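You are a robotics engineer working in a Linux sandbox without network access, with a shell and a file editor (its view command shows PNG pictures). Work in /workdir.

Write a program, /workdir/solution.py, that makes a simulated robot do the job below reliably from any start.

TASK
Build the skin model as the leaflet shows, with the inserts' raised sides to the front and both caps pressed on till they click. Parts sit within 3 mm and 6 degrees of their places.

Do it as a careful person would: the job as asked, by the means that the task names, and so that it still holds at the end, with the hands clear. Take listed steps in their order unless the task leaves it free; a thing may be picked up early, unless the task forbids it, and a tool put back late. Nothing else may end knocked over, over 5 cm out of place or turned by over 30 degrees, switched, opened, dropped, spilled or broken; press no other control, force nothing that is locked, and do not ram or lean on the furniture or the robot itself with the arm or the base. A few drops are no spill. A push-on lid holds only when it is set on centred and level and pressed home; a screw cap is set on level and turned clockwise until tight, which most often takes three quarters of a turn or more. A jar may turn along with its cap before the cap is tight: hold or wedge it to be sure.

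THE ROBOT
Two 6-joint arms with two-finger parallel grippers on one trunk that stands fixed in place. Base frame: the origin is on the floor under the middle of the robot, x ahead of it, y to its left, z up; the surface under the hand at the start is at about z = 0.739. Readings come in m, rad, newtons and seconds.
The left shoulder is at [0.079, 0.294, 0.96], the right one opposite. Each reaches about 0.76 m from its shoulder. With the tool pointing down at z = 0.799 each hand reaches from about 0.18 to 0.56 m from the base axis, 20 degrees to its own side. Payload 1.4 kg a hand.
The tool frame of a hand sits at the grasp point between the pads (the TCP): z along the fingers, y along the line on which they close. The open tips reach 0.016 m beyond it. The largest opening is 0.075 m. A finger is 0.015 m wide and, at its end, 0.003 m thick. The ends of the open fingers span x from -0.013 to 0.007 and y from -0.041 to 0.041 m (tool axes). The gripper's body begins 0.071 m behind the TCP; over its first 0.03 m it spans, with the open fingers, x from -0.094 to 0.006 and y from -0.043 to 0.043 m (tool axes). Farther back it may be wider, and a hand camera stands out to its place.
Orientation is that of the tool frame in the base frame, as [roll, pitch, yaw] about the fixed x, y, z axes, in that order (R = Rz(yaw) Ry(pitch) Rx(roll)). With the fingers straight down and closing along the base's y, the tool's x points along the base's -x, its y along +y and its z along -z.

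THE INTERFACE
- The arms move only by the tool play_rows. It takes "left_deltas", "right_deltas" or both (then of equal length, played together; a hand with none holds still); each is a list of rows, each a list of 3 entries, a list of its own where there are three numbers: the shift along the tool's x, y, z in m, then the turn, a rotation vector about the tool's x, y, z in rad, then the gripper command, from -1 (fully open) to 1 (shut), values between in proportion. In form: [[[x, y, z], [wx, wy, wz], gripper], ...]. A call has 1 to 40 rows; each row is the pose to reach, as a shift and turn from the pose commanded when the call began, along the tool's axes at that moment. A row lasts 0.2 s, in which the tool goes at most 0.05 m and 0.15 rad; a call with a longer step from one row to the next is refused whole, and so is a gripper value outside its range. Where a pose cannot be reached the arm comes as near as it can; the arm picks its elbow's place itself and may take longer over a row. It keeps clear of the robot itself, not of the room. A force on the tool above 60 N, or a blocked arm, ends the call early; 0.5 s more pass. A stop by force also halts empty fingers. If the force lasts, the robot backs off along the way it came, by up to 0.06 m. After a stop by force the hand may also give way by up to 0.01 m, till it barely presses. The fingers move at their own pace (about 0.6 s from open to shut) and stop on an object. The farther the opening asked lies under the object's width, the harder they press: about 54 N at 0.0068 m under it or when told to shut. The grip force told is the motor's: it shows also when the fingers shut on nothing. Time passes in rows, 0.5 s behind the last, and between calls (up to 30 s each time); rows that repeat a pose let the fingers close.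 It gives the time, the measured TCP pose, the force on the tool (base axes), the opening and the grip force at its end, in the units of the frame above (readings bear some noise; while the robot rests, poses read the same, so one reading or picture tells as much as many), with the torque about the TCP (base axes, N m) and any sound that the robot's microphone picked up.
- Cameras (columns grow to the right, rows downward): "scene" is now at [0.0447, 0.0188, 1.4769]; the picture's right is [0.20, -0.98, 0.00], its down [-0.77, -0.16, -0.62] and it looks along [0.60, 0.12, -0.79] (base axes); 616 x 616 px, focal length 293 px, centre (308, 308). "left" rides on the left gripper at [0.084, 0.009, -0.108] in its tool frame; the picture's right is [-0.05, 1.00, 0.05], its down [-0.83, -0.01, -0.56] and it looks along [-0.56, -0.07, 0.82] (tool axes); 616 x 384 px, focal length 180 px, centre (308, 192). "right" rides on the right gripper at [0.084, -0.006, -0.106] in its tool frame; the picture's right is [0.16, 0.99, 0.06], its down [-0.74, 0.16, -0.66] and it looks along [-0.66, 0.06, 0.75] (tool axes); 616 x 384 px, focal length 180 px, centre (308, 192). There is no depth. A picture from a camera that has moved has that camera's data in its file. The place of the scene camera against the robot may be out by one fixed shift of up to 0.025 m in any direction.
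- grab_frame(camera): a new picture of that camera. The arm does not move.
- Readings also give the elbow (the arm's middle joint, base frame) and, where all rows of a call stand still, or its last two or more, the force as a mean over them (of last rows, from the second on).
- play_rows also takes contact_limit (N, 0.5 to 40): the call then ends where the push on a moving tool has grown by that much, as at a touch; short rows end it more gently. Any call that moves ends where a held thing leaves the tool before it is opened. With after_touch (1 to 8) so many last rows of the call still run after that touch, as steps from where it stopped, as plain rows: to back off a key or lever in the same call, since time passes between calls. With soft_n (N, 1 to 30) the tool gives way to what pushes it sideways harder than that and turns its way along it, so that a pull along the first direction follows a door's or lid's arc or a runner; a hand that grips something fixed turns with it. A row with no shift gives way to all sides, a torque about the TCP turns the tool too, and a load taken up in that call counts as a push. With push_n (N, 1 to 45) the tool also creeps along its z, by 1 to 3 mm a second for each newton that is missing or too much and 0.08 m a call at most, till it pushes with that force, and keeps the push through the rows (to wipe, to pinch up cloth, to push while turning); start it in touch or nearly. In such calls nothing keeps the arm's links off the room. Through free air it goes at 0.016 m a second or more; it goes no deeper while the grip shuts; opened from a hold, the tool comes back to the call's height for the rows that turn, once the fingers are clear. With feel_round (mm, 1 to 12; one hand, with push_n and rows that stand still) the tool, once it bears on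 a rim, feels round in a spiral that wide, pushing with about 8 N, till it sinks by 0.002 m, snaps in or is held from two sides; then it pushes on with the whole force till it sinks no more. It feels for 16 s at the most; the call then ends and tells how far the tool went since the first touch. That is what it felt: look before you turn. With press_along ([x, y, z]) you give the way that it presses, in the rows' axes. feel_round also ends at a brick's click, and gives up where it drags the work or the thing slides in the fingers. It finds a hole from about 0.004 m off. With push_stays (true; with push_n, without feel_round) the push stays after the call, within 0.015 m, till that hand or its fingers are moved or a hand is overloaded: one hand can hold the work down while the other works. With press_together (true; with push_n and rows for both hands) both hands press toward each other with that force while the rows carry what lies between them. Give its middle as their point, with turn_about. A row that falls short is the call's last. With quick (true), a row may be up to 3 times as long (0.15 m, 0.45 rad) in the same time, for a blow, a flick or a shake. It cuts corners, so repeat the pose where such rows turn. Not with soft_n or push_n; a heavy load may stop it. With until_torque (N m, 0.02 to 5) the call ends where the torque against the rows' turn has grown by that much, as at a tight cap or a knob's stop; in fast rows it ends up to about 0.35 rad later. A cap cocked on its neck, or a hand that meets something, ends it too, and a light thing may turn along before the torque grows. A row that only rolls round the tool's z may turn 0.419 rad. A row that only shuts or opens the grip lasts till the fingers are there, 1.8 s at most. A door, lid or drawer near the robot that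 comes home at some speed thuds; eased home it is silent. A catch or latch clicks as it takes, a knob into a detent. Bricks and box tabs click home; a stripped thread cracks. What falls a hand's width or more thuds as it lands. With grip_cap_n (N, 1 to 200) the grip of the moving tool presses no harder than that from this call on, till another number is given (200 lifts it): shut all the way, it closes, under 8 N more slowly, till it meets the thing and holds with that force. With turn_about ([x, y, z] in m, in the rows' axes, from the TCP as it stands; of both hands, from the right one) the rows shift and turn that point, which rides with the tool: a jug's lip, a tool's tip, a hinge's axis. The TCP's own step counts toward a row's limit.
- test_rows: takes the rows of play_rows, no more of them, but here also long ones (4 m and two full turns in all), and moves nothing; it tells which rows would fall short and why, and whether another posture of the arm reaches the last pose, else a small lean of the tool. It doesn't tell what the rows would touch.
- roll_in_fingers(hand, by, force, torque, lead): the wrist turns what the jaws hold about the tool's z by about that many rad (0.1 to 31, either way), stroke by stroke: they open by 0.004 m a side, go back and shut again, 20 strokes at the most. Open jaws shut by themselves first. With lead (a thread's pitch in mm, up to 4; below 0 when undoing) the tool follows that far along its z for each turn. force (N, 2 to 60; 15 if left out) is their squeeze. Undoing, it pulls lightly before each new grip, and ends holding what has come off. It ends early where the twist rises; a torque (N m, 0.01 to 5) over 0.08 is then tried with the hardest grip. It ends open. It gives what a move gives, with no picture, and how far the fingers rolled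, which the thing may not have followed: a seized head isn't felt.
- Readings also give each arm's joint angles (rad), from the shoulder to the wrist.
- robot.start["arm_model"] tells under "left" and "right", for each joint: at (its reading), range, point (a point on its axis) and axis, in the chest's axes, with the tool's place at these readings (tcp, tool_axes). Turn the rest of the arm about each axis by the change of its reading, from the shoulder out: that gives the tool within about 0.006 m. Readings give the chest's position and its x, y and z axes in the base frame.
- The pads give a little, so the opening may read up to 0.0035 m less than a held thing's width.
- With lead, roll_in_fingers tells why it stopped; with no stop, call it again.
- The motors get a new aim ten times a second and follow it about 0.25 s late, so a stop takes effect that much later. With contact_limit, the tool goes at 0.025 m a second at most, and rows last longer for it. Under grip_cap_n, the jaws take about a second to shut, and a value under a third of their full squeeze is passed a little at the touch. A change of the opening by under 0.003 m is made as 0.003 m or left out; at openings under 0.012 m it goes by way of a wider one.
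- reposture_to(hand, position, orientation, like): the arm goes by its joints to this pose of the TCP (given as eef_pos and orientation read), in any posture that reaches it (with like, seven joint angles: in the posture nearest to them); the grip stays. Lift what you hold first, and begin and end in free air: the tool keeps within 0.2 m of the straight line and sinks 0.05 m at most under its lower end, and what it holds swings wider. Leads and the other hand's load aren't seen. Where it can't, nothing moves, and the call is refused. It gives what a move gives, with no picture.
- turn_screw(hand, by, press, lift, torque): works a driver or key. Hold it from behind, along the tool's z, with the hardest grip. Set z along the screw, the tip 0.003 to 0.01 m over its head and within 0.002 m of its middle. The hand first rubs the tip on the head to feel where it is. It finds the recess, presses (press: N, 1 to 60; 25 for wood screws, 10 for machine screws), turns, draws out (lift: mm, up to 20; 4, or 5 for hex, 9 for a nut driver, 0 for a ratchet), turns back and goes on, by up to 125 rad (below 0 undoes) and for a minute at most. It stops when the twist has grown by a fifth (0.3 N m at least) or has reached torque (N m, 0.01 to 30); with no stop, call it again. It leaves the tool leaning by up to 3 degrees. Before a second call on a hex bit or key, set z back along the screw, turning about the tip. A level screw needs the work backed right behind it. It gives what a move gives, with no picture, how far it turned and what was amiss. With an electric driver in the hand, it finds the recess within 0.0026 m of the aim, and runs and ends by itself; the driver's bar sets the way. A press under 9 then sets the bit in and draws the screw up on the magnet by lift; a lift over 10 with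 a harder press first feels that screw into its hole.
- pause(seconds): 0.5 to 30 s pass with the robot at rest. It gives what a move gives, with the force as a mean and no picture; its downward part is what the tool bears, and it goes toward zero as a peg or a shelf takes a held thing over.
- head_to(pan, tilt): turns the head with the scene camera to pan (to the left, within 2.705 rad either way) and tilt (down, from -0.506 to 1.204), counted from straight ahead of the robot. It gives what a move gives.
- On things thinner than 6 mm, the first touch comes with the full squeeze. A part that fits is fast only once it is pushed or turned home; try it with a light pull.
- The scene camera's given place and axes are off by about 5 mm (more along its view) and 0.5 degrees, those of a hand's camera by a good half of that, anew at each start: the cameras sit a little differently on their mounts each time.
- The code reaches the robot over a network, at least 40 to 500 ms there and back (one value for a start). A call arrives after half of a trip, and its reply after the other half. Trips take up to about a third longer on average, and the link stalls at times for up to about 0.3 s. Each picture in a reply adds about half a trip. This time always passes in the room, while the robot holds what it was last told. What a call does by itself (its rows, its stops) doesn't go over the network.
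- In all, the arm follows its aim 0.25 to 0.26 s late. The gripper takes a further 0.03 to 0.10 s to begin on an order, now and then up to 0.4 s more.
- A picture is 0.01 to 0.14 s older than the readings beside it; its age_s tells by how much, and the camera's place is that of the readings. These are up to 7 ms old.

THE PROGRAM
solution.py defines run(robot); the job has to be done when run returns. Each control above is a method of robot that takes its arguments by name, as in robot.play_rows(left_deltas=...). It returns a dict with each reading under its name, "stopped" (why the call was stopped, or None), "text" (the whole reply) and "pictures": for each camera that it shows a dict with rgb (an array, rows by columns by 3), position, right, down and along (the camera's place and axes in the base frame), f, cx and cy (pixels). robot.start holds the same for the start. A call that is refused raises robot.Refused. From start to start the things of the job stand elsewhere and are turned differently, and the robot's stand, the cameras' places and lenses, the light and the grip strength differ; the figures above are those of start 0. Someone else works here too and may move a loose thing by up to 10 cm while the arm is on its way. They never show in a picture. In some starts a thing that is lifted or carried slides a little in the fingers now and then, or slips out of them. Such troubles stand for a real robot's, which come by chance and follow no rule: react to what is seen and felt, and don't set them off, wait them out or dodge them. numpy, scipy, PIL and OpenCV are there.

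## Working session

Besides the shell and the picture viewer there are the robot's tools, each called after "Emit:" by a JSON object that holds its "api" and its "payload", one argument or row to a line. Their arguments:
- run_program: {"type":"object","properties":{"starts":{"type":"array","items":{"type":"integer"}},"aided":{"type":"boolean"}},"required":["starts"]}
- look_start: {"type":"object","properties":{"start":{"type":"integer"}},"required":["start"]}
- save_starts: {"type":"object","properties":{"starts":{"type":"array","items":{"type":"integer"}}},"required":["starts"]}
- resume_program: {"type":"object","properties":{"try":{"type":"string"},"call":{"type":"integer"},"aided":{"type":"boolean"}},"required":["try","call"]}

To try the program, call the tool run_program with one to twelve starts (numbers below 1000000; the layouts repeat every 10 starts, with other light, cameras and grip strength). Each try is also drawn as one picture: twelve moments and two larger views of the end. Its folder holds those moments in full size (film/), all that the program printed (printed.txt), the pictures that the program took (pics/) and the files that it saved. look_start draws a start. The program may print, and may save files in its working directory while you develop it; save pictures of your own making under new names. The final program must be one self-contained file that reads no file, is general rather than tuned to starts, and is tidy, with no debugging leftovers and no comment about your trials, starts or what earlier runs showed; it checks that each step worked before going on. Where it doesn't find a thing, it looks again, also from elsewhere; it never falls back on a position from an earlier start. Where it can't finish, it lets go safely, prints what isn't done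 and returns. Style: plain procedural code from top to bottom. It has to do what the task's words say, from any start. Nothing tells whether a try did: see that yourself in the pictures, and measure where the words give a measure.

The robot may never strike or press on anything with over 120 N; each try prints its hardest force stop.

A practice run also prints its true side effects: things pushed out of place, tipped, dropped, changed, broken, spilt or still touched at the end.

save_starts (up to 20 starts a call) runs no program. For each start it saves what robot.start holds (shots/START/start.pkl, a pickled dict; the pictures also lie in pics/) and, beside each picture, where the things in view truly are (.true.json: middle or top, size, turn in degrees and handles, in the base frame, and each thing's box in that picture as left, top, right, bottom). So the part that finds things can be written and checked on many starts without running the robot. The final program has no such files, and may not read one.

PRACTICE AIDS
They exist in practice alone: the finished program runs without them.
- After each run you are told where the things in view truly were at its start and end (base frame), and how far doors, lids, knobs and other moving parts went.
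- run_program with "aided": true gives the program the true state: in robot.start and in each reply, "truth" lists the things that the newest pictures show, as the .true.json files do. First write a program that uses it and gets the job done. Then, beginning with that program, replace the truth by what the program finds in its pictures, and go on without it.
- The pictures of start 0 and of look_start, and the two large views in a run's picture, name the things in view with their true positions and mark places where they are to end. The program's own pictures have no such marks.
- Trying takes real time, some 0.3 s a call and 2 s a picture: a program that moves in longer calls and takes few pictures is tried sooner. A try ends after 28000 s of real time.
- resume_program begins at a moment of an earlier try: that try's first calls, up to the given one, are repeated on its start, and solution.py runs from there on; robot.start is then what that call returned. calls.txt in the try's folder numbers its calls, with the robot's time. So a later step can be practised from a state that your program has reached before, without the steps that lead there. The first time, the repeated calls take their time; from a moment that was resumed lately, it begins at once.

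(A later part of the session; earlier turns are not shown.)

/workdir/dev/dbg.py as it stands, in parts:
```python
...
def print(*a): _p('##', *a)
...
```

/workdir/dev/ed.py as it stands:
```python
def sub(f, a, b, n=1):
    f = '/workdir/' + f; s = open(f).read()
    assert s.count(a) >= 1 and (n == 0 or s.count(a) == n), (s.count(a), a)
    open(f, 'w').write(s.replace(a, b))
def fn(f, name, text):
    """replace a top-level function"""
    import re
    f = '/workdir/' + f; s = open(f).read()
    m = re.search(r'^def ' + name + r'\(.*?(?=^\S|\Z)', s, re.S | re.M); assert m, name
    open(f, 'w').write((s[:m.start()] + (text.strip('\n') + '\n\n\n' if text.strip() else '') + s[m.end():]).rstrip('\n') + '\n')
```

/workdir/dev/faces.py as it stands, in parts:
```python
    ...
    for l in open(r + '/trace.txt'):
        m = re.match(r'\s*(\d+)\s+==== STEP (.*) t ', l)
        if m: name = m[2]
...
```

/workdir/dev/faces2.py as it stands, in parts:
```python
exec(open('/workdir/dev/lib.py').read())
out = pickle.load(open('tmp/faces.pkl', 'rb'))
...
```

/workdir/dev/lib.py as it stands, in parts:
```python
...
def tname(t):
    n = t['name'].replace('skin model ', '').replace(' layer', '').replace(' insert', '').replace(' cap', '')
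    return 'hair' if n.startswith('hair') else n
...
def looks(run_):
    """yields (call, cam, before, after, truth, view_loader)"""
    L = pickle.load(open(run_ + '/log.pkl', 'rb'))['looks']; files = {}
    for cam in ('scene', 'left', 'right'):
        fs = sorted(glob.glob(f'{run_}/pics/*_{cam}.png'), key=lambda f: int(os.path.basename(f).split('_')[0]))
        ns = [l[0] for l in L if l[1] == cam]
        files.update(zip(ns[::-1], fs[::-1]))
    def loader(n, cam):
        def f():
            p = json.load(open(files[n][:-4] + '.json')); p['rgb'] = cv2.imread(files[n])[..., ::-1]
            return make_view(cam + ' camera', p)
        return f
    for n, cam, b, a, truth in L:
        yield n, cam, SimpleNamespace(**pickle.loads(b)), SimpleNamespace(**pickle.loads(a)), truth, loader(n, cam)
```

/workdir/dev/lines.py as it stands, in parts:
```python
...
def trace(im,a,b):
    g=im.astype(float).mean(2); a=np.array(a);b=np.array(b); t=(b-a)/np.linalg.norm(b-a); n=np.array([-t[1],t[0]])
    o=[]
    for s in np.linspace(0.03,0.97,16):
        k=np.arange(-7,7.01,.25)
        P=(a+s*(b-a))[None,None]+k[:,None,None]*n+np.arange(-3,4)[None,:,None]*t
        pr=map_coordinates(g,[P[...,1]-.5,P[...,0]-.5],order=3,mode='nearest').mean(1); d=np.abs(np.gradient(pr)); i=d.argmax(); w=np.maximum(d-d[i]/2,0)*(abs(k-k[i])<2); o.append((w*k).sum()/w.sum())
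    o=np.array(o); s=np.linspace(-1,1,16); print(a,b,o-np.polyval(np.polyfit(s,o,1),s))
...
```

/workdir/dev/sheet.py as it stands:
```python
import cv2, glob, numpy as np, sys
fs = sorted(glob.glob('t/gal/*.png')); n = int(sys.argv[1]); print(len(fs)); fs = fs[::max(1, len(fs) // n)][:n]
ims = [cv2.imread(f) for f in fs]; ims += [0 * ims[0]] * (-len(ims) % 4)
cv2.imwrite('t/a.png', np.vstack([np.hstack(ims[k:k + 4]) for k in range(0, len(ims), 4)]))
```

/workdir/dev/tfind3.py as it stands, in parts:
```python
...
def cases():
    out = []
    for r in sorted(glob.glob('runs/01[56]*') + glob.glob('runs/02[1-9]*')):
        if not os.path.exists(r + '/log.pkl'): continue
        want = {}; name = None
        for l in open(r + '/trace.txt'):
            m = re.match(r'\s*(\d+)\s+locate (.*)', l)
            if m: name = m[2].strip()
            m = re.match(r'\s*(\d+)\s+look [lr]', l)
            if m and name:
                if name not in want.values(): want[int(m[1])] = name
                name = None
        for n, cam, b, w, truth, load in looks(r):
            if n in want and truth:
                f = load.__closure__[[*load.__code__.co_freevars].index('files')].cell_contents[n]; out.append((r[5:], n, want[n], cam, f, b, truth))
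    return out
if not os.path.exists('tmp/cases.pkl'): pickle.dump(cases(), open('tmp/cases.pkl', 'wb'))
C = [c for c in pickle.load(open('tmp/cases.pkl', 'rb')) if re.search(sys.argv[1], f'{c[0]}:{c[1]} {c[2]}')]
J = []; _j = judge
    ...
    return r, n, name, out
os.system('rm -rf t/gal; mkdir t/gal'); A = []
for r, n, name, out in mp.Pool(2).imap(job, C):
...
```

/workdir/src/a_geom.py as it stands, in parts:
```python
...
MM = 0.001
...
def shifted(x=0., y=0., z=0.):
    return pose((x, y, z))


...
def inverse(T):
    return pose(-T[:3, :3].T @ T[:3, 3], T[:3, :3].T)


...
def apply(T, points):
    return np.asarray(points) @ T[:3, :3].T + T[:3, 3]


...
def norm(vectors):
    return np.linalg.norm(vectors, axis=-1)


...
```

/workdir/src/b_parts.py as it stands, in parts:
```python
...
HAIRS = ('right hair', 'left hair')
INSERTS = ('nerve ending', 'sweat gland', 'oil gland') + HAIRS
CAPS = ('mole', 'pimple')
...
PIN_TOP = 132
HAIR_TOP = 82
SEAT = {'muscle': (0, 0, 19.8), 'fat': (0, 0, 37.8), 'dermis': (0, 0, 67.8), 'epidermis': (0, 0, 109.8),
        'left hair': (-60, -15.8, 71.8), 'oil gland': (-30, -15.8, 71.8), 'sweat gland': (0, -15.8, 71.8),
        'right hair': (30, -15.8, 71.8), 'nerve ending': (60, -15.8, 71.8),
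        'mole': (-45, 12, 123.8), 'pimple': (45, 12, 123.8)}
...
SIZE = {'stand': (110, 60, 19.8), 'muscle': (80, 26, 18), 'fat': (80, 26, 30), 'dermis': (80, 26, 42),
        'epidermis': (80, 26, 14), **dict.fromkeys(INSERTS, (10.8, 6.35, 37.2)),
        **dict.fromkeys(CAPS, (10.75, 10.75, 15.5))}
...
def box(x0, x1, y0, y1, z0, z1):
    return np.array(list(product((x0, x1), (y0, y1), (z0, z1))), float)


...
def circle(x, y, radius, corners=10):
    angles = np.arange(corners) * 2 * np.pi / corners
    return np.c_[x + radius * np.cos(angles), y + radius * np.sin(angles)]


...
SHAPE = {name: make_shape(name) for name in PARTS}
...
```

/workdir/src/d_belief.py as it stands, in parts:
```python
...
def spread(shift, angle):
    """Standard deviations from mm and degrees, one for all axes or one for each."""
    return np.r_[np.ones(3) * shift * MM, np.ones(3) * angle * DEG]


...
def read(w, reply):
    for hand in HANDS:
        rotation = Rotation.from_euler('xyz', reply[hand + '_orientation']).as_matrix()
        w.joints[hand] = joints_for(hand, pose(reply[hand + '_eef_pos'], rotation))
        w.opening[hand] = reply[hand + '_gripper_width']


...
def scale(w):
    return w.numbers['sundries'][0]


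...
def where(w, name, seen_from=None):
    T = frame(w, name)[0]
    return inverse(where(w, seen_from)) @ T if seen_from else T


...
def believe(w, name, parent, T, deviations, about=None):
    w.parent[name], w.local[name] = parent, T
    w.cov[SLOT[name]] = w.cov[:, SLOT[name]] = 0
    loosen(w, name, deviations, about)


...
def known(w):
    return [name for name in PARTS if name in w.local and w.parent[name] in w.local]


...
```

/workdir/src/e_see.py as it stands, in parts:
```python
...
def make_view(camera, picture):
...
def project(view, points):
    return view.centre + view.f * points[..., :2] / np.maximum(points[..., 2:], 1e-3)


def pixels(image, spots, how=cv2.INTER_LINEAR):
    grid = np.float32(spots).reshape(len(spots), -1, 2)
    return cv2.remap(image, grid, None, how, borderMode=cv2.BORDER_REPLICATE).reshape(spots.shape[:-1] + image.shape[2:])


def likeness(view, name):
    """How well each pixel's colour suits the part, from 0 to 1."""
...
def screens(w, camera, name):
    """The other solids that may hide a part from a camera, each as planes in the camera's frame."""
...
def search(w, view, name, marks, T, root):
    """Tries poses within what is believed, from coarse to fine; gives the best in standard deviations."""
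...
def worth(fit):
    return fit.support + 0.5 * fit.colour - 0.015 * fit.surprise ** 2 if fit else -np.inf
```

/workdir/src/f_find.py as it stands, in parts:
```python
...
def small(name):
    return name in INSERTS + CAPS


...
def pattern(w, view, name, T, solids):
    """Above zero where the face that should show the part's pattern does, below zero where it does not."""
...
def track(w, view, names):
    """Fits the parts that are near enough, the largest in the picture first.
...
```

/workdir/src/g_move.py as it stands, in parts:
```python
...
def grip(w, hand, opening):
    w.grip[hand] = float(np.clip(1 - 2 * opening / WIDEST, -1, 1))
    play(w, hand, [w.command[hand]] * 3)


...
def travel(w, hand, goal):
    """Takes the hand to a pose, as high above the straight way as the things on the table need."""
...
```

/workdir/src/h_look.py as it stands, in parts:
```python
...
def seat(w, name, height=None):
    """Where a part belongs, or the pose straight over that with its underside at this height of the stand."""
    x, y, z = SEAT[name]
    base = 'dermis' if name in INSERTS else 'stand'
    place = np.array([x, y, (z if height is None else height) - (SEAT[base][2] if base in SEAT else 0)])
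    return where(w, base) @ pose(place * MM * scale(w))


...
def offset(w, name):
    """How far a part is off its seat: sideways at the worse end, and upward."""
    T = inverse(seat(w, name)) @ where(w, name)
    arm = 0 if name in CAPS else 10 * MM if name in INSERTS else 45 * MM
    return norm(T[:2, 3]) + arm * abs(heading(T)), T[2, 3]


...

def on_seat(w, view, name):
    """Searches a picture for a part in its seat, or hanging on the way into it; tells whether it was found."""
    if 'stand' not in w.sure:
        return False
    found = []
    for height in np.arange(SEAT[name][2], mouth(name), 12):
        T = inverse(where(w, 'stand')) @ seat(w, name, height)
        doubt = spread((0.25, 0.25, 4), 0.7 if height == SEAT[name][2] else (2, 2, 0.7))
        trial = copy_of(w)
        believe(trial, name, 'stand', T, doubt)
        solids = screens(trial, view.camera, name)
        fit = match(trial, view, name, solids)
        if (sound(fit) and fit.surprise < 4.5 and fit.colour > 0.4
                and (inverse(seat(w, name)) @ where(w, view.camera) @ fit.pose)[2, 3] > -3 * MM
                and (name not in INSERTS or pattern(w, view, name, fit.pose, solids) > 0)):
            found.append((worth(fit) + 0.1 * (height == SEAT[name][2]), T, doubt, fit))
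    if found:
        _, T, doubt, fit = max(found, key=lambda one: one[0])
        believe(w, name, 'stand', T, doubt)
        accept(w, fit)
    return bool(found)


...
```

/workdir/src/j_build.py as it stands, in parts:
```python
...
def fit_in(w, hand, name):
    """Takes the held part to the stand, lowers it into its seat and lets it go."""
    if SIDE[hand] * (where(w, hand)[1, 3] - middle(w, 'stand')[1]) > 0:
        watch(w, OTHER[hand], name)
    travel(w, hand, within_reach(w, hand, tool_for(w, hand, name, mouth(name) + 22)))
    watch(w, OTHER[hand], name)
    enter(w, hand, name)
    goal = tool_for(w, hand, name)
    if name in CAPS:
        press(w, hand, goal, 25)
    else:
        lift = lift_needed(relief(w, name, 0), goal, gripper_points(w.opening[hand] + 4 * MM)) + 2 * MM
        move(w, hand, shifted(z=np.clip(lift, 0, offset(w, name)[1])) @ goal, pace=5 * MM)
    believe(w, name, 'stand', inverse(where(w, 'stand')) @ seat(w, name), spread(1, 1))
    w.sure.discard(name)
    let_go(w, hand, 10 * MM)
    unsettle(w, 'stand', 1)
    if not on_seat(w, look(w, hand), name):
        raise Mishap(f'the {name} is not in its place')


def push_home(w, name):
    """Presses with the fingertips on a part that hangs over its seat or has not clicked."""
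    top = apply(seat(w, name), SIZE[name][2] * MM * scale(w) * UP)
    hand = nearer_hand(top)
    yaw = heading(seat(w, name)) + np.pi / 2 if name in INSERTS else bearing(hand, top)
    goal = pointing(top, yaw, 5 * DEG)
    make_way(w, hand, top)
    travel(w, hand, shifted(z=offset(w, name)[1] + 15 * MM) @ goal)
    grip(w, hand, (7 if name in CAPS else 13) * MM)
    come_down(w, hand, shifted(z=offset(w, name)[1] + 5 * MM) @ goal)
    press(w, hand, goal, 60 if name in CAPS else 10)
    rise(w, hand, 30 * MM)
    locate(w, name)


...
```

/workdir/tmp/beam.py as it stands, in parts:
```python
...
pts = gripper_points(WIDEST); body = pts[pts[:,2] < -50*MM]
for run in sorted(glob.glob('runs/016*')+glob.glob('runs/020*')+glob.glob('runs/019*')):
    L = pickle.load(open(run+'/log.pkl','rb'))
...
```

View /workdir/runs/022_start44/film.png

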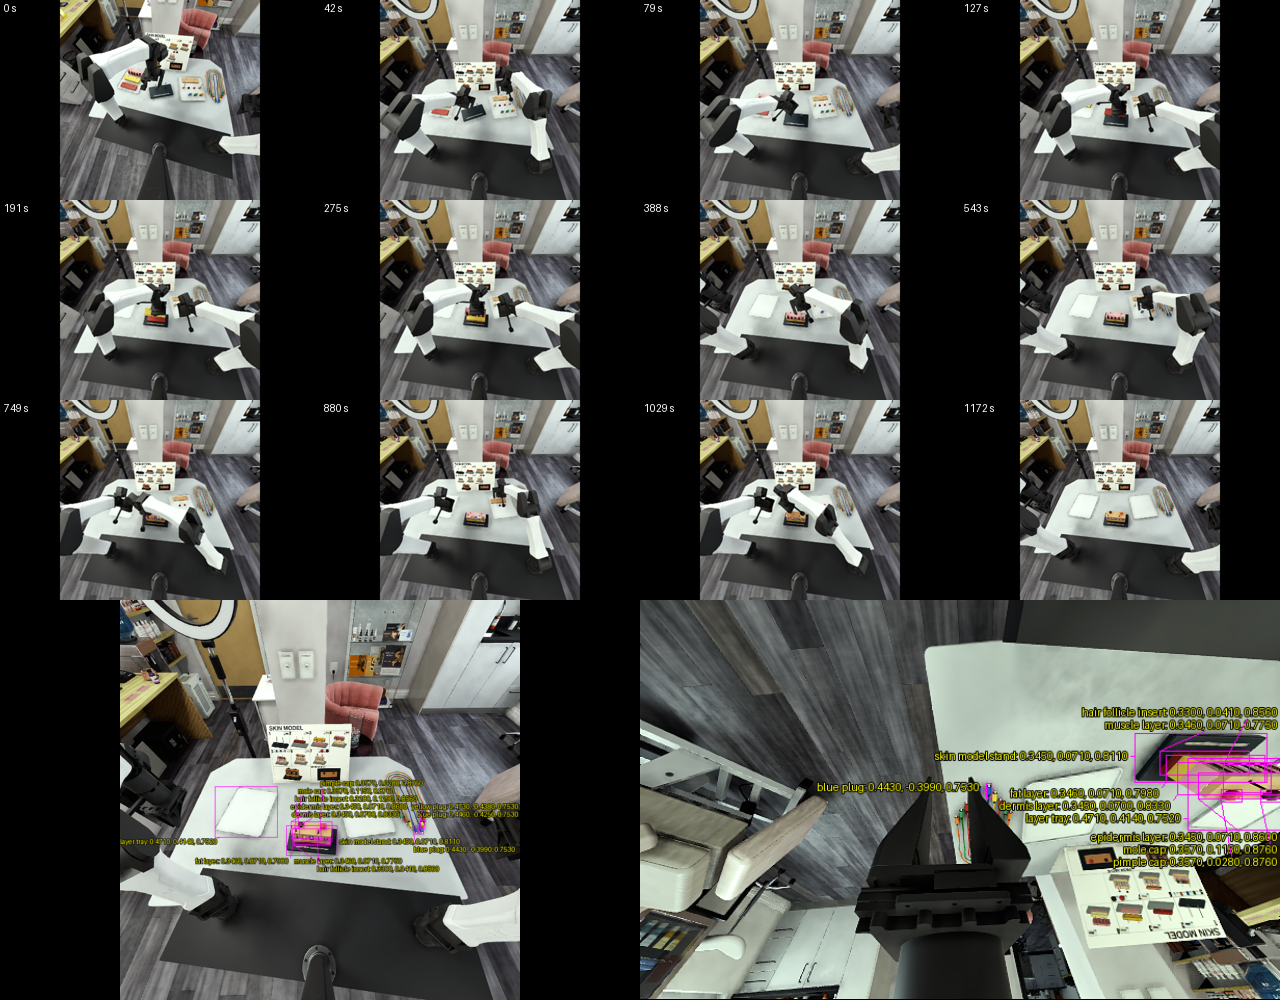

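```bash
cd /workdir && awk '/STEP left hair/{c++} c>=1' runs/022_start44/trace.txt | awk '/STEP epidermis/{exit} {print}' | cut -c1-170 | head -110
```

```text
 294 ==== STEP left hair t 708.4
 294 bring_stand
 294 fetch left hair
 294  locate left hair
 295   down r [ 557. -234.  843.] err [1.4 1.  3.2] 0.4 F [-0.  0.  1.]  
 296   grip r 75 74.9
 297   look r epid+(0.91 0.91 0.8 x2 n315)
 297   find left hair True [ 534. -240.  768.] -79 1 ([0.33, 0.043, 0.856], -90.0, 0) ([0.541, -0.242, 0.79], -78.0, 0)
 297  pick left hair right
 298   down r [ 527. -242.  816.] err [-0.5 -0.8 -1.2] 0.6 F [-0. -0.  2.]  
 299   grip r 45 44.9
 300   look r epid+(0.93 0.80 1.1 x2 n242) left+(0.99 0.96 0.9 x2 n118)
 301   down r [ 529. -242.  785.] err [ 1.2 -0.7  0.3] 0.4 F [-0. -0.  1.]  
 302   grip r 0 20.5
 303   move r [ 526. -241.  806.] err [-3.2  0.1 -3.1] 0.6 F [ 3.  1. -1.]  
 303 fit_in right left hair
 303  watch left left hair
 304   down l [347. 280. 868.] err [-0.8 -1.  -0. ] 0.2 F [ 0. -1.  2.]  
 305  down r [321. 130. 899.] err [  0.   -1.  -11.3] 1.2 F [2. 3. 1.] rel [ 1.6 -0.3  9.9 -0.7 -0.9  0.2] 
 305  watch left left hair
 305  enter right left hair
 305   line_up right left hair
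 306    look r derm+(0.80 0.98 1.7 x2 n708) fat+(0.69 0.98 1.2 x2 n240) musc+(0.92 0.55 1.7 x2 n218) stan+(1.00 0.99 1.1 x2 n114) left+(0.99 0.95 1.1 x2 n96)
 307    look l derm+(0.76 0.93 1.1 x2 n538) fat+(0.81 0.86 0.8 x2 n188) musc+(0.90 0.34 0.5 x3 n168) stan+(1.00 0.77 0.9 x2 n57) left+(0.71 0.98 1.4 x2 n43)
 308    down r [320. 133. 901.] err [0.6 1.  5.2] 0.7 F [0. 1. 1.] rel [-1.3  0.7 11.   0.2  0.6 -0.3] 
 309    down r [319. 131. 896.] err [-0.9 -0.4 -0.2] 0.3 F [1. 2. 1.] rel [ 0.6 -0.9  5.6 -0.  -0.2 -0.2] 
 310    look r derm+(0.79 0.98 0.9 x2 n698) fat+(0.66 0.97 1.2 x2 n243) musc+(0.93 0.56 1.8 x2 n220) stan+(1.00 0.99 1.4 x2 n118) left+(0.98 0.95 0.6 x2 n99)
 311    look l derm+(0.78 0.93 0.7 x2 n519) fat+(0.84 0.87 0.7 x2 n188) musc+(0.94 0.36 0.7 x2 n168) stan+(1.00 0.75 0.8 x2 n55) left+(0.75 0.99 1.1 x2 n42)
 312    down r [320. 132. 896.] err [0.4 0.6 0. ] 0.3 F [1. 2. 0.] rel [-0.6  0.5  5.9  0.1  0.1 -0.3] 
 313    down r [320. 132. 899.] err [-0.1 -0.1  3.3] 0.3 F [ 1. -1.  0.] rel [ 0.1 -0.1  9.1  0.1 -0.   0.3] 
 314    look r derm+(0.79 0.98 0.8 x2 n687) fat+(0.69 0.97 1.3 x2 n243) musc+(1.00 0.62 1.6 x2 n220) stan+(1.00 1.00 1.1 x2 n120) left+(0.94 0.96 1.0 x2 n100)
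 315    look l derm+(0.77 0.94 0.8 x2 n537) fat+(0.85 0.86 0.6 x2 n188) musc+(0.94 0.36 0.7 x2 n169) stan+(1.00 0.75 0.9 x2 n58) left+(0.84 0.97 0.4 x2 n43)
 316   down r [320. 133. 884.] err [  0.4   0.9 -11.5] 0.3 F [ 0. -1.  1.] rel [-0.9  0.7 -5.7  0.3  0.1 -0.1] deeper
 317   look r derm+(0.74 0.99 1.0 x2 n706) fat+(0.73 0.98 1.2 x3 n206) musc+(0.96 0.61 1.5 x2 n228) stan+(1.00 0.99 0.8 x2 n118) left+(0.97 0.94 0.8 x2 n85)
 318   look l derm+(0.76 0.94 0.6 x2 n501) fat+(0.83 0.86 0.9 x2 n188) musc+(0.93 0.32 0.5 x3 n168) stan+(1.00 0.77 0.8 x2 n46) left+(0.94 0.93 0.5 x2 n19)
 319  move r [320. 132. 875.] err [0.3 0.5 1.6] 0.3 F [ 0. -1.  1.] rel [ -0.6   0.1 -14.7  -0.    0.1   0.2] 
 319  let_go right
 320   grip r 30 30.4
 321   move r [321. 135. 912.] err [1.4 2.3 7.2] 0.9 F [3. 3. 1.]  
 322  look r derm+(0.82 0.99 1.2 x2 n737) fat+(0.66 0.97 1.5 x3 n201) musc+(0.96 0.55 1.2 x2 n217) stan+(0.99 0.99 1.0 x2 n126)
 322  on_seat True [(0.91, 0.96, 0.8), (0.9, 0.96, 2.8), (0.57, 0.47, 3.0)]
 322 offset [0.12 0.19]
 322 offset [0.12 0.19]
 322 ==== STEP nerve ending t 772.5
 322 bring_stand
 322 fetch nerve ending
 322  locate nerve ending
 323   down r [347.  30. 927.] err [1.6 2.4 2.3] 0.4 F [ 1. -1.  0.]  
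 324   grip r 75 74.9
 325   look r derm+(0.76 0.98 1.4 x2 n620) fat+(0.74 0.94 0.9 x2 n167) musc+(0.72 0.59 0.6 x3 n227) stan+(0.74 0.99 1.4 x2 n113) epid+(0.84 0.98 1.3 x2 n300)
 325   on_seat True [(0.46, 0.6, 1.6), (0.82, 0.46, 2.6), (0.48, 0.07, 2.9)]
 325 offset [0.2 6.4]
 325 push_home nerve ending
 325  offset [0.2 6.4]
 326  down r [323.  15. 891.] err [-1.  -1.   0.2] 0.3 F [0. 0. 2.]  
 327  grip r 13 13.5
 327  offset [0.2 6.4]
 328  down r [327.  33. 890.] err [ 2.9 17.2  9.1] 4.4 F [-0.  2.  2.]  
 328  press right
 331  move r [326.  32. 885.] err [ -1.3   0.2 -14. ] 0.9 F [-1.  2. -5.]  
 331  locate nerve ending
 332   down r [343.   9. 919.] err [ -1.4 -17.1  -9.7] 4.4 F [ 1. -0.  2.]  
 333   grip r 75 74.9
 334   look r derm+(0.69 0.96 1.4 x3 n569) fat+(0.80 0.91 2.6 x2 n157) musc+(0.77 0.61 1.0 x3 n207) stan+(1.00 0.97 0.8 x2 n51) epid+(0.93 0.99 1.4 x2 n270)
 334   on_seat True [(0.62, 0.43, 1.3), (0.79, 0.36, 2.8), (0.35, 0.1, 3.1)]
 334 offset [0.12 3.26]
 334 bring_stand
 334 fetch nerve ending
 334  locate nerve ending
 335   down r [346.  25. 929.] err [-0.7 -0.2  0.3] 0.2 F [ 1. -0.  1.]  
 336   look r derm+(0.70 0.98 1.4 x2 n609) fat+(0.75 0.89 1.1 x2 n156) musc+(0.79 0.39 0.9 x3 n222) stan+(1.00 0.97 1.2 x2 n52) epid+(0.89 0.98 1.2 x2 n294)
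 336   on_seat True [(0.44, 0.53, 1.6), (0.82, 0.41, 2.8), (0.44, 0.09, 2.3)]
 336 offset [0.2  7.13]
 336 push_home nerve ending
 336  offset [0.2  7.13]
 337  down r [326.  15. 891.] err [ 0.3  1.8 -0.8] 0.2 F [0. 1. 1.]  
 338  grip r 13 13.2
 338  offset [0.2  7.13]
 339  down r [327.  33. 886.] err [ 1.8 19.3  4.4] 4.4 F [3. 5. 3.]  
 339  press right
 342  move r [327.  31. 897.] err [-0.3 -0.1 -7.3] 1.0 F [ 3.  6. -2.]  
 342  locate nerve ending
 343   down r [344.   3. 923.] err [ -1.6 -20.6  -5.2] 4.4 F [-1.  0.  1.]  
 344   grip r 75 74.6
 345   look r derm+(0.66 0.97 1.1 x2 n546) fat+(0.85 0.93 0.7 x2 n168) musc+(0.77 0.50 0.6 x3 n203) stan+(1.00 0.97 1.1 x2 n50) epid+(0.91 0.98 0.8 x2 n258)
 345   on_seat True [(0.63, 0.5, 1.0), (0.82, 0.36, 3.1), (0.48, 0.11, 3.1)]
 345 offset [0.13 2.88]
 345 bring_stand
 345 fetch nerve ending
 345  locate nerve ending
 346   down r [347.  25. 927.] err [0.9 0.5 1.8] 0.2 F [-0.  0.  1.]  
 347   look r derm+(0.69 0.97 0.8 x2 n618) fat+(0.84 0.89 0.5 x2 n183) musc+(0.81 0.47 0.6 x3 n223) stan+(0.66 1.00 1.1 x2 n112) epid+(0.87 0.97 1.1 x2 n299)
 347   on_seat True [(0.61, 0.53, 1.2), (0.81, 0.41, 2.7), (0.51, 0.08, 3.6)]
 347 offset [0.16 2.97]
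 347 push_home nerve ending
 347  offset [0.16 2.97]
 348  down r [323.  15. 888.] err [-1.8  2.2  0.3] 0.4 F [ 0. -0.  2.]  
 349  grip r 13 13.5
 349  offset [0.16 2.97]
 350  down r [327.  33. 887.] err [ 1.6 19.6  9.5] 4.5 F [-0.  2.  4.]  
 350  press right
 353  move r [327.  31. 886.] err [ -0.6  -0.  -13.4] 1.0 F [-2.  1. -4.]  
 353  locate nerve ending
 354   down r [345.   4. 918.] err [ -1.  -20.9 -10.5] 4.6 F [-0.  0.  1.]  
 355   grip r 75 74.9
 356   look r derm+(0.71 0.98 0.9 x2 n570) fat+(0.88 0.93 0.9 x2 n182) musc+(0.79 0.48 0.4 x3 n207) stan+(1.00 0.97 0.9 x2 n51) epid+(0.90 0.99 0.6 x2 n268)
 356   on_seat True [(0.58, 0.43, 1.5), (0.78, 0.37, 3.4), (0.4, 0.12, 2.9)]
 356 offset [0.14 3.13]
 356 bring_stand
 356 fetch nerve ending
```

```bash
cd /workdir && awk '/STEP nerve/{c++} c>=1' runs/022_start44/trace.txt | awk '/STEP sweat/{exit} {print}' | grep -v "^ *[0-9]* *\(offset\|bring\|fetch\|locate\|grip\|press\)" | sed 's/ \(derm\|fat\|musc\|stan\|epid\)+([^)]*)//g' | cut -c1-150 | sed -n 8,42p; ./py dev/ov.py runs/022_start44 t/a.png 6 "325:nerve ending,45" "334:nerve ending,45"
```

```text
 126   down r [ 443. -214.  788.] err [-0.2 -1.   0. ] 0.3 F [-1.  0.  1.]  
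 128   move r [ 442. -212.  812.] err [0.4 1.  0.7] 0.1 F [ 2.  0. -0.]  
 128 fit_in right nerve ending
 128  watch left nerve ending
 129   down l [347. 225. 868.] err [-1.8 -0.6  0.4] 0.3 F [-0.  0.  1.]  
 131  down r [320.  13. 908.] err [-0.   0.3 -1.2] 0.1 F [ 0. -0.  0.] rel [-0.2  0.  20.2  0.1 -0.1 -0. ] 
 131  watch left nerve ending
 131  enter right nerve ending
 131   line_up right nerve ending
 132    look r nerv+(0.96 0.35 1.4 x2 n59)
 133    look l nerv+(0.58 0.69 0.6 x4 n39)
 134    down r [320.  13. 895.] err [-0.5 -0.   0.6] 0.5 F [0. 1. 1.] rel [ 0.  -0.7  6.4 -0.3 -0.   0.4] 
 135    down r [321.  13. 896.] err [ 1.3 -0.1  0.8] 0.3 F [-0. -0.  1.] rel [ 0.3  1.4  6.7  0.1 -0.1 -0.2] 
 136    look r nerv+(1.00 0.57 0.7 x2 n60)
 137    look l nerv+(0.87 0.52 0.9 x2 n35)
 138   down r [320.  14. 880.] err [ -0.    0.5 -14.1] 0.2 F [0. 0. 0.] rel [-0.4  0.1 -8.3  0.  -0.1 -0.2] deeper
 139   look r nerv+(0.77 0.54 0.7 x4 n45)
 140   look l nerv-(0.45 0.09 2.9 x4 n52)
 141  move r [320.  14. 874.] err [ 0.3 -0.   0.2] 0.2 F [0. 0. 2.] rel [  0.1   0.1 -15.2   0.   -0.   -0.2] 
 141  let_go right
 143   move r [319.  14. 905.] err [-0.6  0.3  1.7] 0.3 F [ 0.  0. -1.]  
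 144  look r
 144  on_seat True [(0.41, 0.52, 1.0), (0.75, 0.43, 3.6), (0.55, 0.26, 3.3)]
 144 push_home nerve ending
 144  park left
 145   down l [250. 503. 993.] err [-0.   2.6 -3.1] 0.3 F [2. 0. 2.]  
 146  down r [327.  14. 892.] err [1.4 0.8 2.4] 0.2 F [-1.  0.  1.]  
 148  down r [326.  14. 880.] err [-0.4  0.2  0.3] 0.4 F [-0.  0.  1.]  
 152  move r [324.  12. 897.] err [-0.6 -0.3 -3.1] 0.8 F [ 1.  0. -2.]  
 153   down r [345.  26. 911.] err [-0.   0.6 -0.3] 0.3 F [1. 0. 1.]  
 155   look r
 155   on_seat True [(0.62, 0.52, 2.0), (0.8, 0.37, 3.1), (0.42, 0.11, 3.2)]
 156   down r [346.  24. 909.] err [-0.5 -0.9 -0.8] 0.2 F [1. 1. 1.]  
 157   look r
 157   on_seat True [(0.6, 0.47, 1.6), (0.85, 0.37, 3.3), (0.37, 0.11, 3.2)]
```

View /workdir/t/a.png

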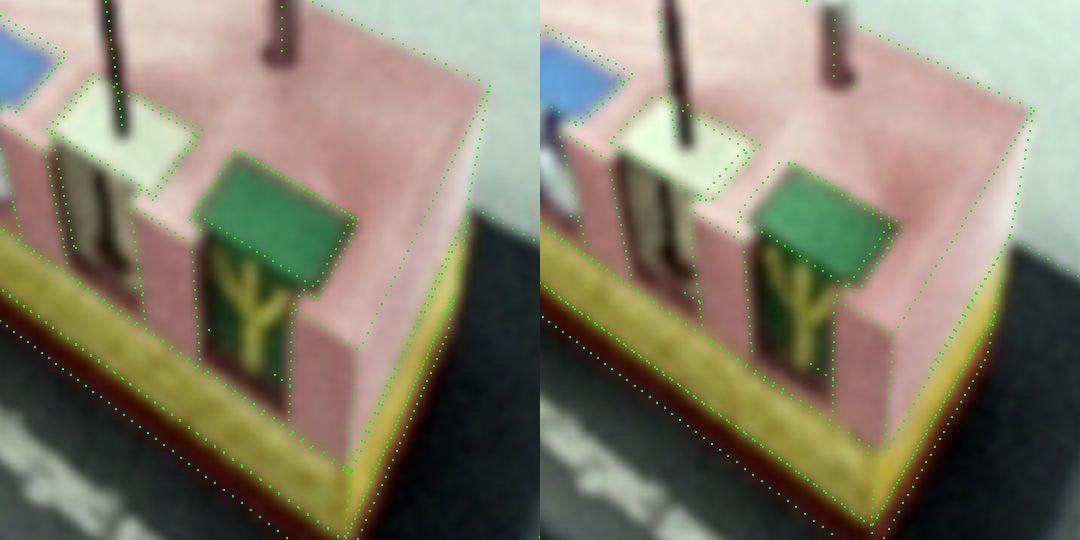

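```bash
cd /workdir && cat > dev/tseat.py <<'EOF'
# on_seat on logged looks: tseat.py regex [draw]
exec(open('/workdir/dev/lib.py').read())
import re, multiprocessing as mp
def cases():
    out = []
    for r in sorted(glob.glob('runs/016*') + glob.glob('runs/02[1-9]*') + glob.glob('runs/03*')):
        if not os.path.exists(r + '/log.pkl'): continue
        want = {}; name = None
        for l in open(r + '/trace.txt'):
            m = re.match(r'\s*(\d+)\s+==== STEP (.*) t ', l)
            if m: name = m[2]
            m = re.match(r'\s*(\d+)\s+on_seat', l)
            if m: want[int(m[1])] = name
        for n, cam, b, w, truth, load in looks(r):
            if n in want and truth:
                f = load.__closure__[[*load.__code__.co_freevars].index('files')].cell_contents[n]; out.append((r[5:], n, want[n], cam, f, b, truth))
    return out
if not os.path.exists('tmp/seats.pkl'): pickle.dump(cases(), open('tmp/seats.pkl', 'wb'))
C = [c for c in pickle.load(open('tmp/seats.pkl', 'rb')) if re.search(sys.argv[1], f'{c[0]}:{c[1]} {c[2]}')]
F = []; _m = match
def match(*a, **k): r = _m(*a, **k); F.append(r); return r
def job(c):
    r, n, name, cam, f, w, truth = c
    p = json.load(open(f[:-4] + '.json')); p['rgb'] = cv2.imread(f)[..., ::-1]; v = make_view(cam + ' camera', p)
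    w.random = np.random.default_rng(int(os.environ.get('SEED', 0)))
    track(w, v, [k for k in known(w) if k in w.sure]); F.clear(); ok = on_seat(w, v, name)
    ts = [t for t in truth if tname(t) == ('hair' if name in HAIRS else name)]; st = [t for t in truth if tname(t) == 'stand']; dz = np.nan
    if ts and st:
        t = min(ts, key=lambda t: norm(t['centre'] - seat(w, name)[:3, 3]))
        dz = (t['centre'][2] - st[0]['centre'][2]) / MM - (SEAT[name][2] + (HAIR_TOP if name in HAIRS else SIZE[name][2]) / 2 - PIN_TOP / 2) * scale(w)
    if len(sys.argv) > 2:
        for i, fit in enumerate(filter(None, F[:3])):
            c0 = project(v, apply(inverse(where(w, v.camera)) @ seat(w, name), SHAPE[name].middle * 1.3)); z = 5.5 if small(name) else 1.4; lo = c0 - 200 / z
            im = cv2.warpAffine(np.uint8(np.clip(v.rgb, 0, 255)), np.array([[z, 0, -lo[0] * z], [0, z, -lo[1] * z]]), (400, 400), flags=cv2.INTER_CUBIC)
            for u in ((fit.marks['spot'] - lo) * z).round().astype(int): cv2.circle(im, tuple(u.tolist()), 1, (0, 255, 255), -1)
            im = np.ascontiguousarray(im[::-1, ::-1, ::-1]); cv2.putText(im, f'{r} {n} {fit.support:.2f} {fit.colour:.2f} {fit.surprise:.1f} {(inverse(seat(w, name)) @ where(w, v.camera) @ fit.pose)[2, 3] / MM:.1f}', (4, 14), 0, 0.45, (0, 0, 255)); cv2.imwrite(f't/gal/{r}_{n}_{i}.png', im)
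    return r, n, name, ok, offset(w, name)[1] / MM if ok else np.nan, dz, max([worth(f) for f in F] + [0])
os.system('rm -rf t/gal; mkdir t/gal'); A = {}
for r, n, name, ok, z, dz, wo in mp.Pool(2).imap(job, C):
    A.setdefault(name, []).append((z - dz, wo))
    if not ok or abs(z - dz) > 2 or (z > 2.5) != (dz > 2.5): print(f'{r[1:3]}_{r[-2:]}:{n} {name[:5]} {z:.1f} ({dz:.1f})', end='; ')
print()
for k, a in A.items(): a = np.array(a); print(k[:7], len(a), 'err %.2f+-%.2f' % (np.nanmean(a[:, 0]), np.nanstd(a[:, 0])), 'worth', np.percentile(a[:, 1], [0, 10, 50]))
EOF
./py dev/tseat.py . ; ./py dev/tseat.py "44:(144|325)" d; ./py dev/sheet.py 3
```

```text
16_11:176 nerve 6.5 (-0.1); 16_11:378 pimpl 3.0 (1.9); 16_11:394 pimpl 3.2 (1.9); 16_11:396 pimpl 3.8 (1.9); 16_11:411 pimpl 3.2 (1.9); 16_11:413 pimpl 3.5 (1.9); 16_11:429 pimpl 2.7 (1.9); 16_11:431 pimpl 3.0 (1.9); 16_11:447 pimpl 3.0 (1.9); 16_11:449 pimpl 3.0 (1.9); 16_11:465 pimpl 3.8 (1.9); 16_11:467 pimpl 4.2 (1.9); 16_11:483 pimpl 4.1 (1.9); 16_11:485 pimpl 3.8 (1.9); 16_11:500 pimpl 3.5 (1.9); 16_11:502 pimpl 3.9 (1.9); 16_11:518 pimpl 3.9 (1.9); 16_13:348 mole 3.5 (0.8); 16_17:312 mole 2.8 (1.6); 16_17:327 mole 3.0 (1.7); 16_17:329 mole 3.3 (1.7); 16_17:343 mole 4.0 (1.7); 16_17:345 mole 3.6 (1.7); 16_17:359 mole 3.4 (1.6); 16_17:361 mole 3.8 (1.6); 16_17:375 mole 3.4 (1.6); 16_17:377 mole 3.0 (1.6); 16_17:391 mole 3.2 (1.6); 16_17:393 mole 2.9 (1.6); 16_17:407 mole 2.9 (1.6); 16_17:409 mole 2.8 (1.6); 16_17:423 mole 2.9 (1.6); 16_17:425 mole 2.8 (1.6); 16_17:439 mole 3.7 (1.6); 16_17:441 mole 3.3 (1.6); 16_17:455 mole 3.0 (1.6); 16_17:457 mole 3.1 (1.6); 16_17:471 mole 3.4 (1.6); 21_30:344 pimpl 2.8 (1.9); 21_30:360 pimpl 2.7 (0.9); 21_32:425 mole 2.9 (2.0); 21_32:487 pimpl 3.5 (2.0); 21_32:504 pimpl 3.5 (1.1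); 21_35:402 muscl nan (-19.8); 21_36:145 nerve 2.7 (0.4); 21_36:313 mole 3.2 (2.2); 21_36:331 mole 2.8 (1.2); 21_36:361 pimpl 2.5 (2.3); 21_37:407 mole 2.6 (1.6); 21_37:454 pimpl 2.9 (1.6); 21_37:470 pimpl 3.2 (0.6); 22_40:365 pimpl 2.5 (1.7); 22_41:391 pimpl 2.1 (-0.1); 22_42:142 nerve 4.3 (-0.1); 22_42:153 nerve 2.9 (-0.1); 22_42:155 nerve 2.8 (-0.1); 22_42:165 nerve 5.7 (-0.1); 22_42:167 nerve 2.5 (-0.1); 22_42:177 nerve 2.3 (-0.1); 22_42:335 mole 3.1 (2.0); 22_42:353 mole 2.7 (1.0); 22_42:384 pimpl 2.8 (2.0); 22_44:144 nerve 5.3 (0.3); 22_44:155 nerve 3.3 (0.4); 22_44:157 nerve 3.2 (0.4); 22_44:167 nerve 3.4 (0.4); 22_44:169 nerve 3.1 (0.4); 22_44:179 nerve 2.9 (0.4); 22_44:181 nerve 2.6 (0.4); 22_44:191 nerve 2.8 (0.4); 22_44:193 nerve 2.7 (0.4); 22_44:203 nerve 2.7 (0.4); 22_44:205 nerve 3.2 (0.4); 22_44:215 nerve 2.9 (0.4); 22_44:325 nerve 3.1 (0.4); 22_44:334 nerve 3.3 (0.4); 22_44:336 nerve 7.1 (0.4); 22_44:345 nerve 2.8 (0.4); 22_44:347 nerve 3.0 (0.4); 22_44:356 nerve 3.1 (0.4); 
muscle 25 err -0.45+-0.51 worth [0.09 1.29 1.41]
fat 24 err -0.06+-0.33 worth [1.23 1.34 1.39]
dermis 23 err -0.03+-0.55 worth [1.19 1.23 1.31]
nerve e 47 err 2.16+-1.57 worth [0.71 0.82 0.93]
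sweat g 23 err -0.23+-0.54 worth [0.98 0.99 1.08]
oil gla 23 err -0.27+-0.32 worth [0.98 1.07 1.18]
right h 23 err 0.16+-0.43 worth [1.34 1.36 1.41]
left ha 23 err 0.15+-0.58 worth [1.3  1.34 1.4 ]
epiderm 22 err 0.14+-0.49 worth [1.16 1.2  1.39]
mole 48 err 1.21+-0.62 worth [1.14 1.38 1.43]
pimple 42 err 1.24+-0.64 worth [1.18 1.3  1.42]
22_44:144 nerve 5.3 (0.3); 22_44:325 nerve 3.1 (0.4); 
nerve e 2 err 3.80+-1.18 worth [0.79 0.8  0.86]
6
```

View /workdir/t/a.png

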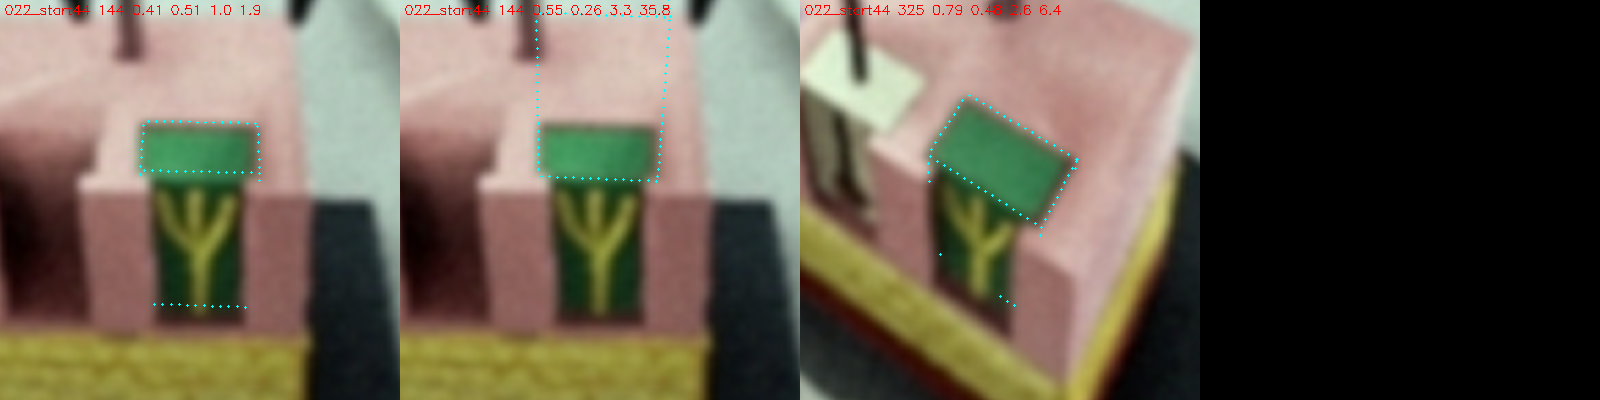

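```bash
cd /workdir && ./py - <<'EOF'
from ed import *
sub('src/h_look.py', '''def on_seat(w, view, name):
    """Searches a picture for a part in its seat, or hanging on the way into it; tells whether it was found."""
    if 'stand' not in w.sure:
        return False
''', '''def believe_seated(w, name):
    believe(w, name, 'stand', inverse(where(w, 'stand')) @ seat(w, name), spread(0.5, 1))


def slot_filled(w, view, name):
    """Whether an insert shows its pattern in its slot, and its colour on top but not standing out over it."""
    T = inverse(where(w, view.camera)) @ seat(w, name)
    points = apply(T, box(-6, 6, 0, 10.5, 37, 38) * MM * scale(w))
    on_top, behind = pixels(likeness(view, name), project(view, points)).reshape(2, 2, 2).mean((0, 2))
    return on_top - behind > 0.5 and pattern(w, view, name, T, screens(w, view.camera, name)) > 0


def on_seat(w, view, name):
    """Searches a picture for a part in its seat, or hanging on the way into it; tells whether it was found."""
    if 'stand' not in w.sure:
        return False
    if name in INSERTS and slot_filled(w, view, name):
        believe_seated(w, name)
        return True
''')
sub('src/j_build.py', "    believe(w, name, 'stand', inverse(where(w, 'stand')) @ seat(w, name), spread(1, 1))\n", "    believe_seated(w, name)\n")
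sub('src/j_build.py', """    travel(w, hand, shifted(z=offset(w, name)[1] + 15 * MM) @ goal)
    grip(w, hand, (7 if name in CAPS else 13) * MM)
""", """    grip(w, hand, (7 if name in CAPS else 13) * MM)
    travel(w, hand, shifted(z=offset(w, name)[1] + 15 * MM) @ goal)
""")
sub('dev/tseat.py', "if not ok or abs(z - dz) > 2 or (z > 2.5) != (dz > 2.5):", "if not ok or name not in CAPS and (abs(z - dz) > 2 or (z > 2.5) != (dz > 2.5)):")
EOF
./py dev/tseat.py "gland|hair|nerve"; awk '/STEP mole/{c++} c>=1' runs/022_start44/trace.txt | awk '/STEP pimple/{exit} {print}' | grep -v "^ *[0-9]* *\(offset\|bring\|fetch\|locate\|watch\|enter\|line_up\)" | sed 's/ \(derm\|fat\|musc\|epid\)+([^)]*)//g; s/\[[0-9. -]*\] err \[[0-9. -]*\] [0-9.]* //; s/  */ /g' | cut -c1-150 | sed -n 8,70p
```

```text
nerve e 47 err -0.24+-0.23 worth [0. 0. 0.]
sweat g 23 err -0.22+-0.22 worth [0. 0. 0.]
oil gla 23 err -0.23+-0.23 worth [0. 0. 0.]
right h 23 err 0.28+-0.25 worth [0. 0. 0.]
left ha 23 err 0.31+-0.30 worth [0. 0. 0.]
 393 grip r 45 44.9
 394 look r stan+(1.00 1.00 0.3 x2 n86) mole+(1.00 0.79 0.6 x2 n48)
 395 down r F [-4. -1. 1.] 
 396 grip r 0 20.5
 397 move r F [-0. 0. -2.] 
 397 fit_in right mole
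 398 down r F [2. 2. 0.] rel [ 2.4 0.2 8.9 -0.4 -1.5 -45.2] 
 399 look r musc-(0.55 0.02 0.5 x3 n211) stan+(1.00 1.00 1.6 x2 n120) mole+(1.00 0.55 1.8 x2 n31)
 400 look l stan+(1.00 0.73 1.1 x2 n48) mole+(0.81 0.82 2.2 x3 n17)
 401 down r F [4. 5. 1.] rel [ -1.2 0.1 5.2 0.1 0.3 -46.9] 
 402 down r F [2. 3. 1.] rel [ -0.3 0.1 9.4 0.2 0.3 -46.8] 
 403 look r musc-(0.62 0.10 0.5 x3 n208) stan+(1.00 0.99 1.6 x2 n25) mole+(1.00 0.52 2.7 x2 n30)
 404 look l stan+(1.00 0.82 0.8 x2 n48) mole+(0.83 0.79 1.9 x2 n17)
 405 down r F [0. 0. 1.] rel [ 6.4 -4.2 3.6 0.2 1.4 -47.1] deeper
 406 down r F [-0. -2. 0.] rel [ 12.3 -8.1 16.7 0.2 1. -47.2] 
 407 down r F [-1. -2. -1.] rel [ 7.5 -6.1 -3.5 0.1 0.5 -47.1] deeper
 408 look r musc-(0.77 0.22 0.3 x3 n217) stan+(1.00 0.97 1.3 x2 n43) mole+(1.00 0.83 1.2 x2 n31)
 409 look l stan+(1.00 0.73 0.8 x2 n48)
 410 down r F [-3. -4. -0.] rel [ 12.8 -8.4 9.1 0.7 0.5 -48.2] 
 411 down r F [-2. -3. 0.] rel [ 7.7 -6.4 -5. -0.1 -0.3 -48. ] deeper
 412 look r musc-(0.76 0.22 0.4 x3 n219) stan+(1.00 0.95 1.2 x2 n44) mole+(0.90 0.99 1.2 x2 n31)
 413 look l stan+(1.00 0.73 1.0 x2 n48)
 414 down r F [-1. -3. -1.] rel [ 12.6 -9.8 10.1 0.4 -0.7 -48.1] 
 415 look r musc-(0.71 0.15 0.5 x3 n207) stan+(0.94 0.97 0.9 x2 n50) mole+(1.00 0.70 0.8 x2 n30)
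 416 look l stan+(1.00 0.71 0.9 x2 n48) mole+(0.88 0.84 1.3 x2 n14)
 417 down r F [4. 4. 0.] rel [ -0.6 0.4 -2.6 -0.1 -0.4 -47.3] 
 418 down r F [2. 3. 0.] rel [ 1.3 -0.3 9.2 -0.1 -0.2 -47.7] 
 419 look r musc-(0.75 0.19 0.5 x3 n209) stan+(0.94 0.99 1.5 x2 n25) mole+(1.00 0.51 0.6 x2 n29)
 420 look l stan+(1.00 0.74 1.0 x2 n48) mole+(0.86 0.82 2.4 x4 n13)
 421 down r F [-0. -0. 1.] rel [ 0.9 -0.8 16.6 0.8 1.2 -43.6] 
 422 down r F [-0. 0. 0.] rel [ -0.3 0.5 7.3 0. 0.1 -43.7] 
 423 look r stan+(0.99 0.99 1.4 x2 n86) mole+(0.63 0.76 2.9 x4 n30)
 424 look l stan+(0.97 0.84 0.7 x2 n48) mole+(0.75 0.96 3.3 x4 n20)
 425 down r F [-0. -1. 1.] rel [ -0.1 0.7 6.2 -0. 0.5 -41. ] 
 426 down r F [ 0. -0. 1.] rel [ 0.2 -0.2 5.9 -0.2 -0.3 -40.9] 
 427 look r musc-(0.73 0.10 0.5 x3 n221) stan+(0.99 1.00 1.4 x2 n104) mole+(1.00 0.51 2.8 x4 n30)
 428 look l stan+(1.00 0.73 0.7 x2 n48)
 429 down r F [1. 2. 2.] rel [ -1.4 -0.6 1.1 -0.3 -0.3 -62.9] 
 430 down r F [-5. -8. -1.] rel [ 2. 0.3 8.3 -0. 0.2 -62.9] 
 431 look r musc-(0.52 0.01 0.5 x3 n210) stan+(1.00 1.00 1.1 x2 n123) mole+(1.00 0.56 0.6 x2 n29)
 432 look l stan+(1.00 0.82 0.7 x2 n48) mole+(0.71 0.91 1.4 x3 n16)
 433 down r F [2. 4. 5.] rel [ 0.3 1.3 1. 0.1 0.8 -62.9] deeper
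 434 down r F [2. 3. 1.] rel [ -0.4 0.9 2.1 0.4 -0.2 -62.9] 
 435 down r F [3. 4. 5.] rel [ -1.8 0.9 1.6 0.1 1.1 -63.2] deeper
 436 down r F [0. 2. 1.] rel [ -0.6 -0.5 6.7 -0.1 0.2 -63.2] 
 437 down r F [2. 4. 4.] rel [ -0.3 0.5 1.5 -0. 0.9 -62.9] deeper
 438 down r F [3. 4. 1.] rel [ -0.2 0.6 2.4 -0.2 -0.3 -63. ] 
 439 look r musc-(0.55 0.02 0.5 x3 n214) stan+(0.96 1.00 1.3 x2 n126) mole+(1.00 0.67 2.1 x2 n29)
 440 look l stan+(1.00 0.65 0.7 x2 n48) mole+(1.00 0.99 2.9 x2 n12)
 441 down r F [2. 3. 1.] rel [ 1.4 -0.9 2.4 0.1 -0.6 -62.5] 
 442 down r F [2. 1. 1.] rel [ -0.5 0.5 12.9 -0.2 0.8 -62.5] 
 443 look r musc-(0.68 0.14 0.4 x3 n207) stan+(1.00 0.99 1.0 x2 n25) mole+(1.00 0.57 1.0 x2 n30)
 444 look l stan+(1.00 0.81 0.6 x2 n48) mole+(1.00 1.00 1.0 x2 n13)
 445 down r F [2. 3. 5.] rel [ -3.2 1.6 0.9 0.4 1.1 -62.8] deeper
 446 down r F [0. 1. 1.] rel [ -1.5 -0.8 9.1 -0. 0.5 -62.8] 
 447 !! None ['heard: snap']
 447 down r F [2. 2. 1.] rel [ -0.4 0.6 -6.1 0. 0.4 -62.4] deeper
 448 look r musc-(0.61 0.14 0.6 x3 n229) stan+(0.97 1.00 1.5 x2 n115) mole+(1.00 0.77 1.0 x2 n31)
 449 look l stan+(1.00 0.79 0.5 x2 n45) mole+(0.87 0.99 0.7 x2 n12)
 449 press right
 451 let_go right
 452 grip r 30 30.4
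 453 move r F [4. 4. 1.] 
```

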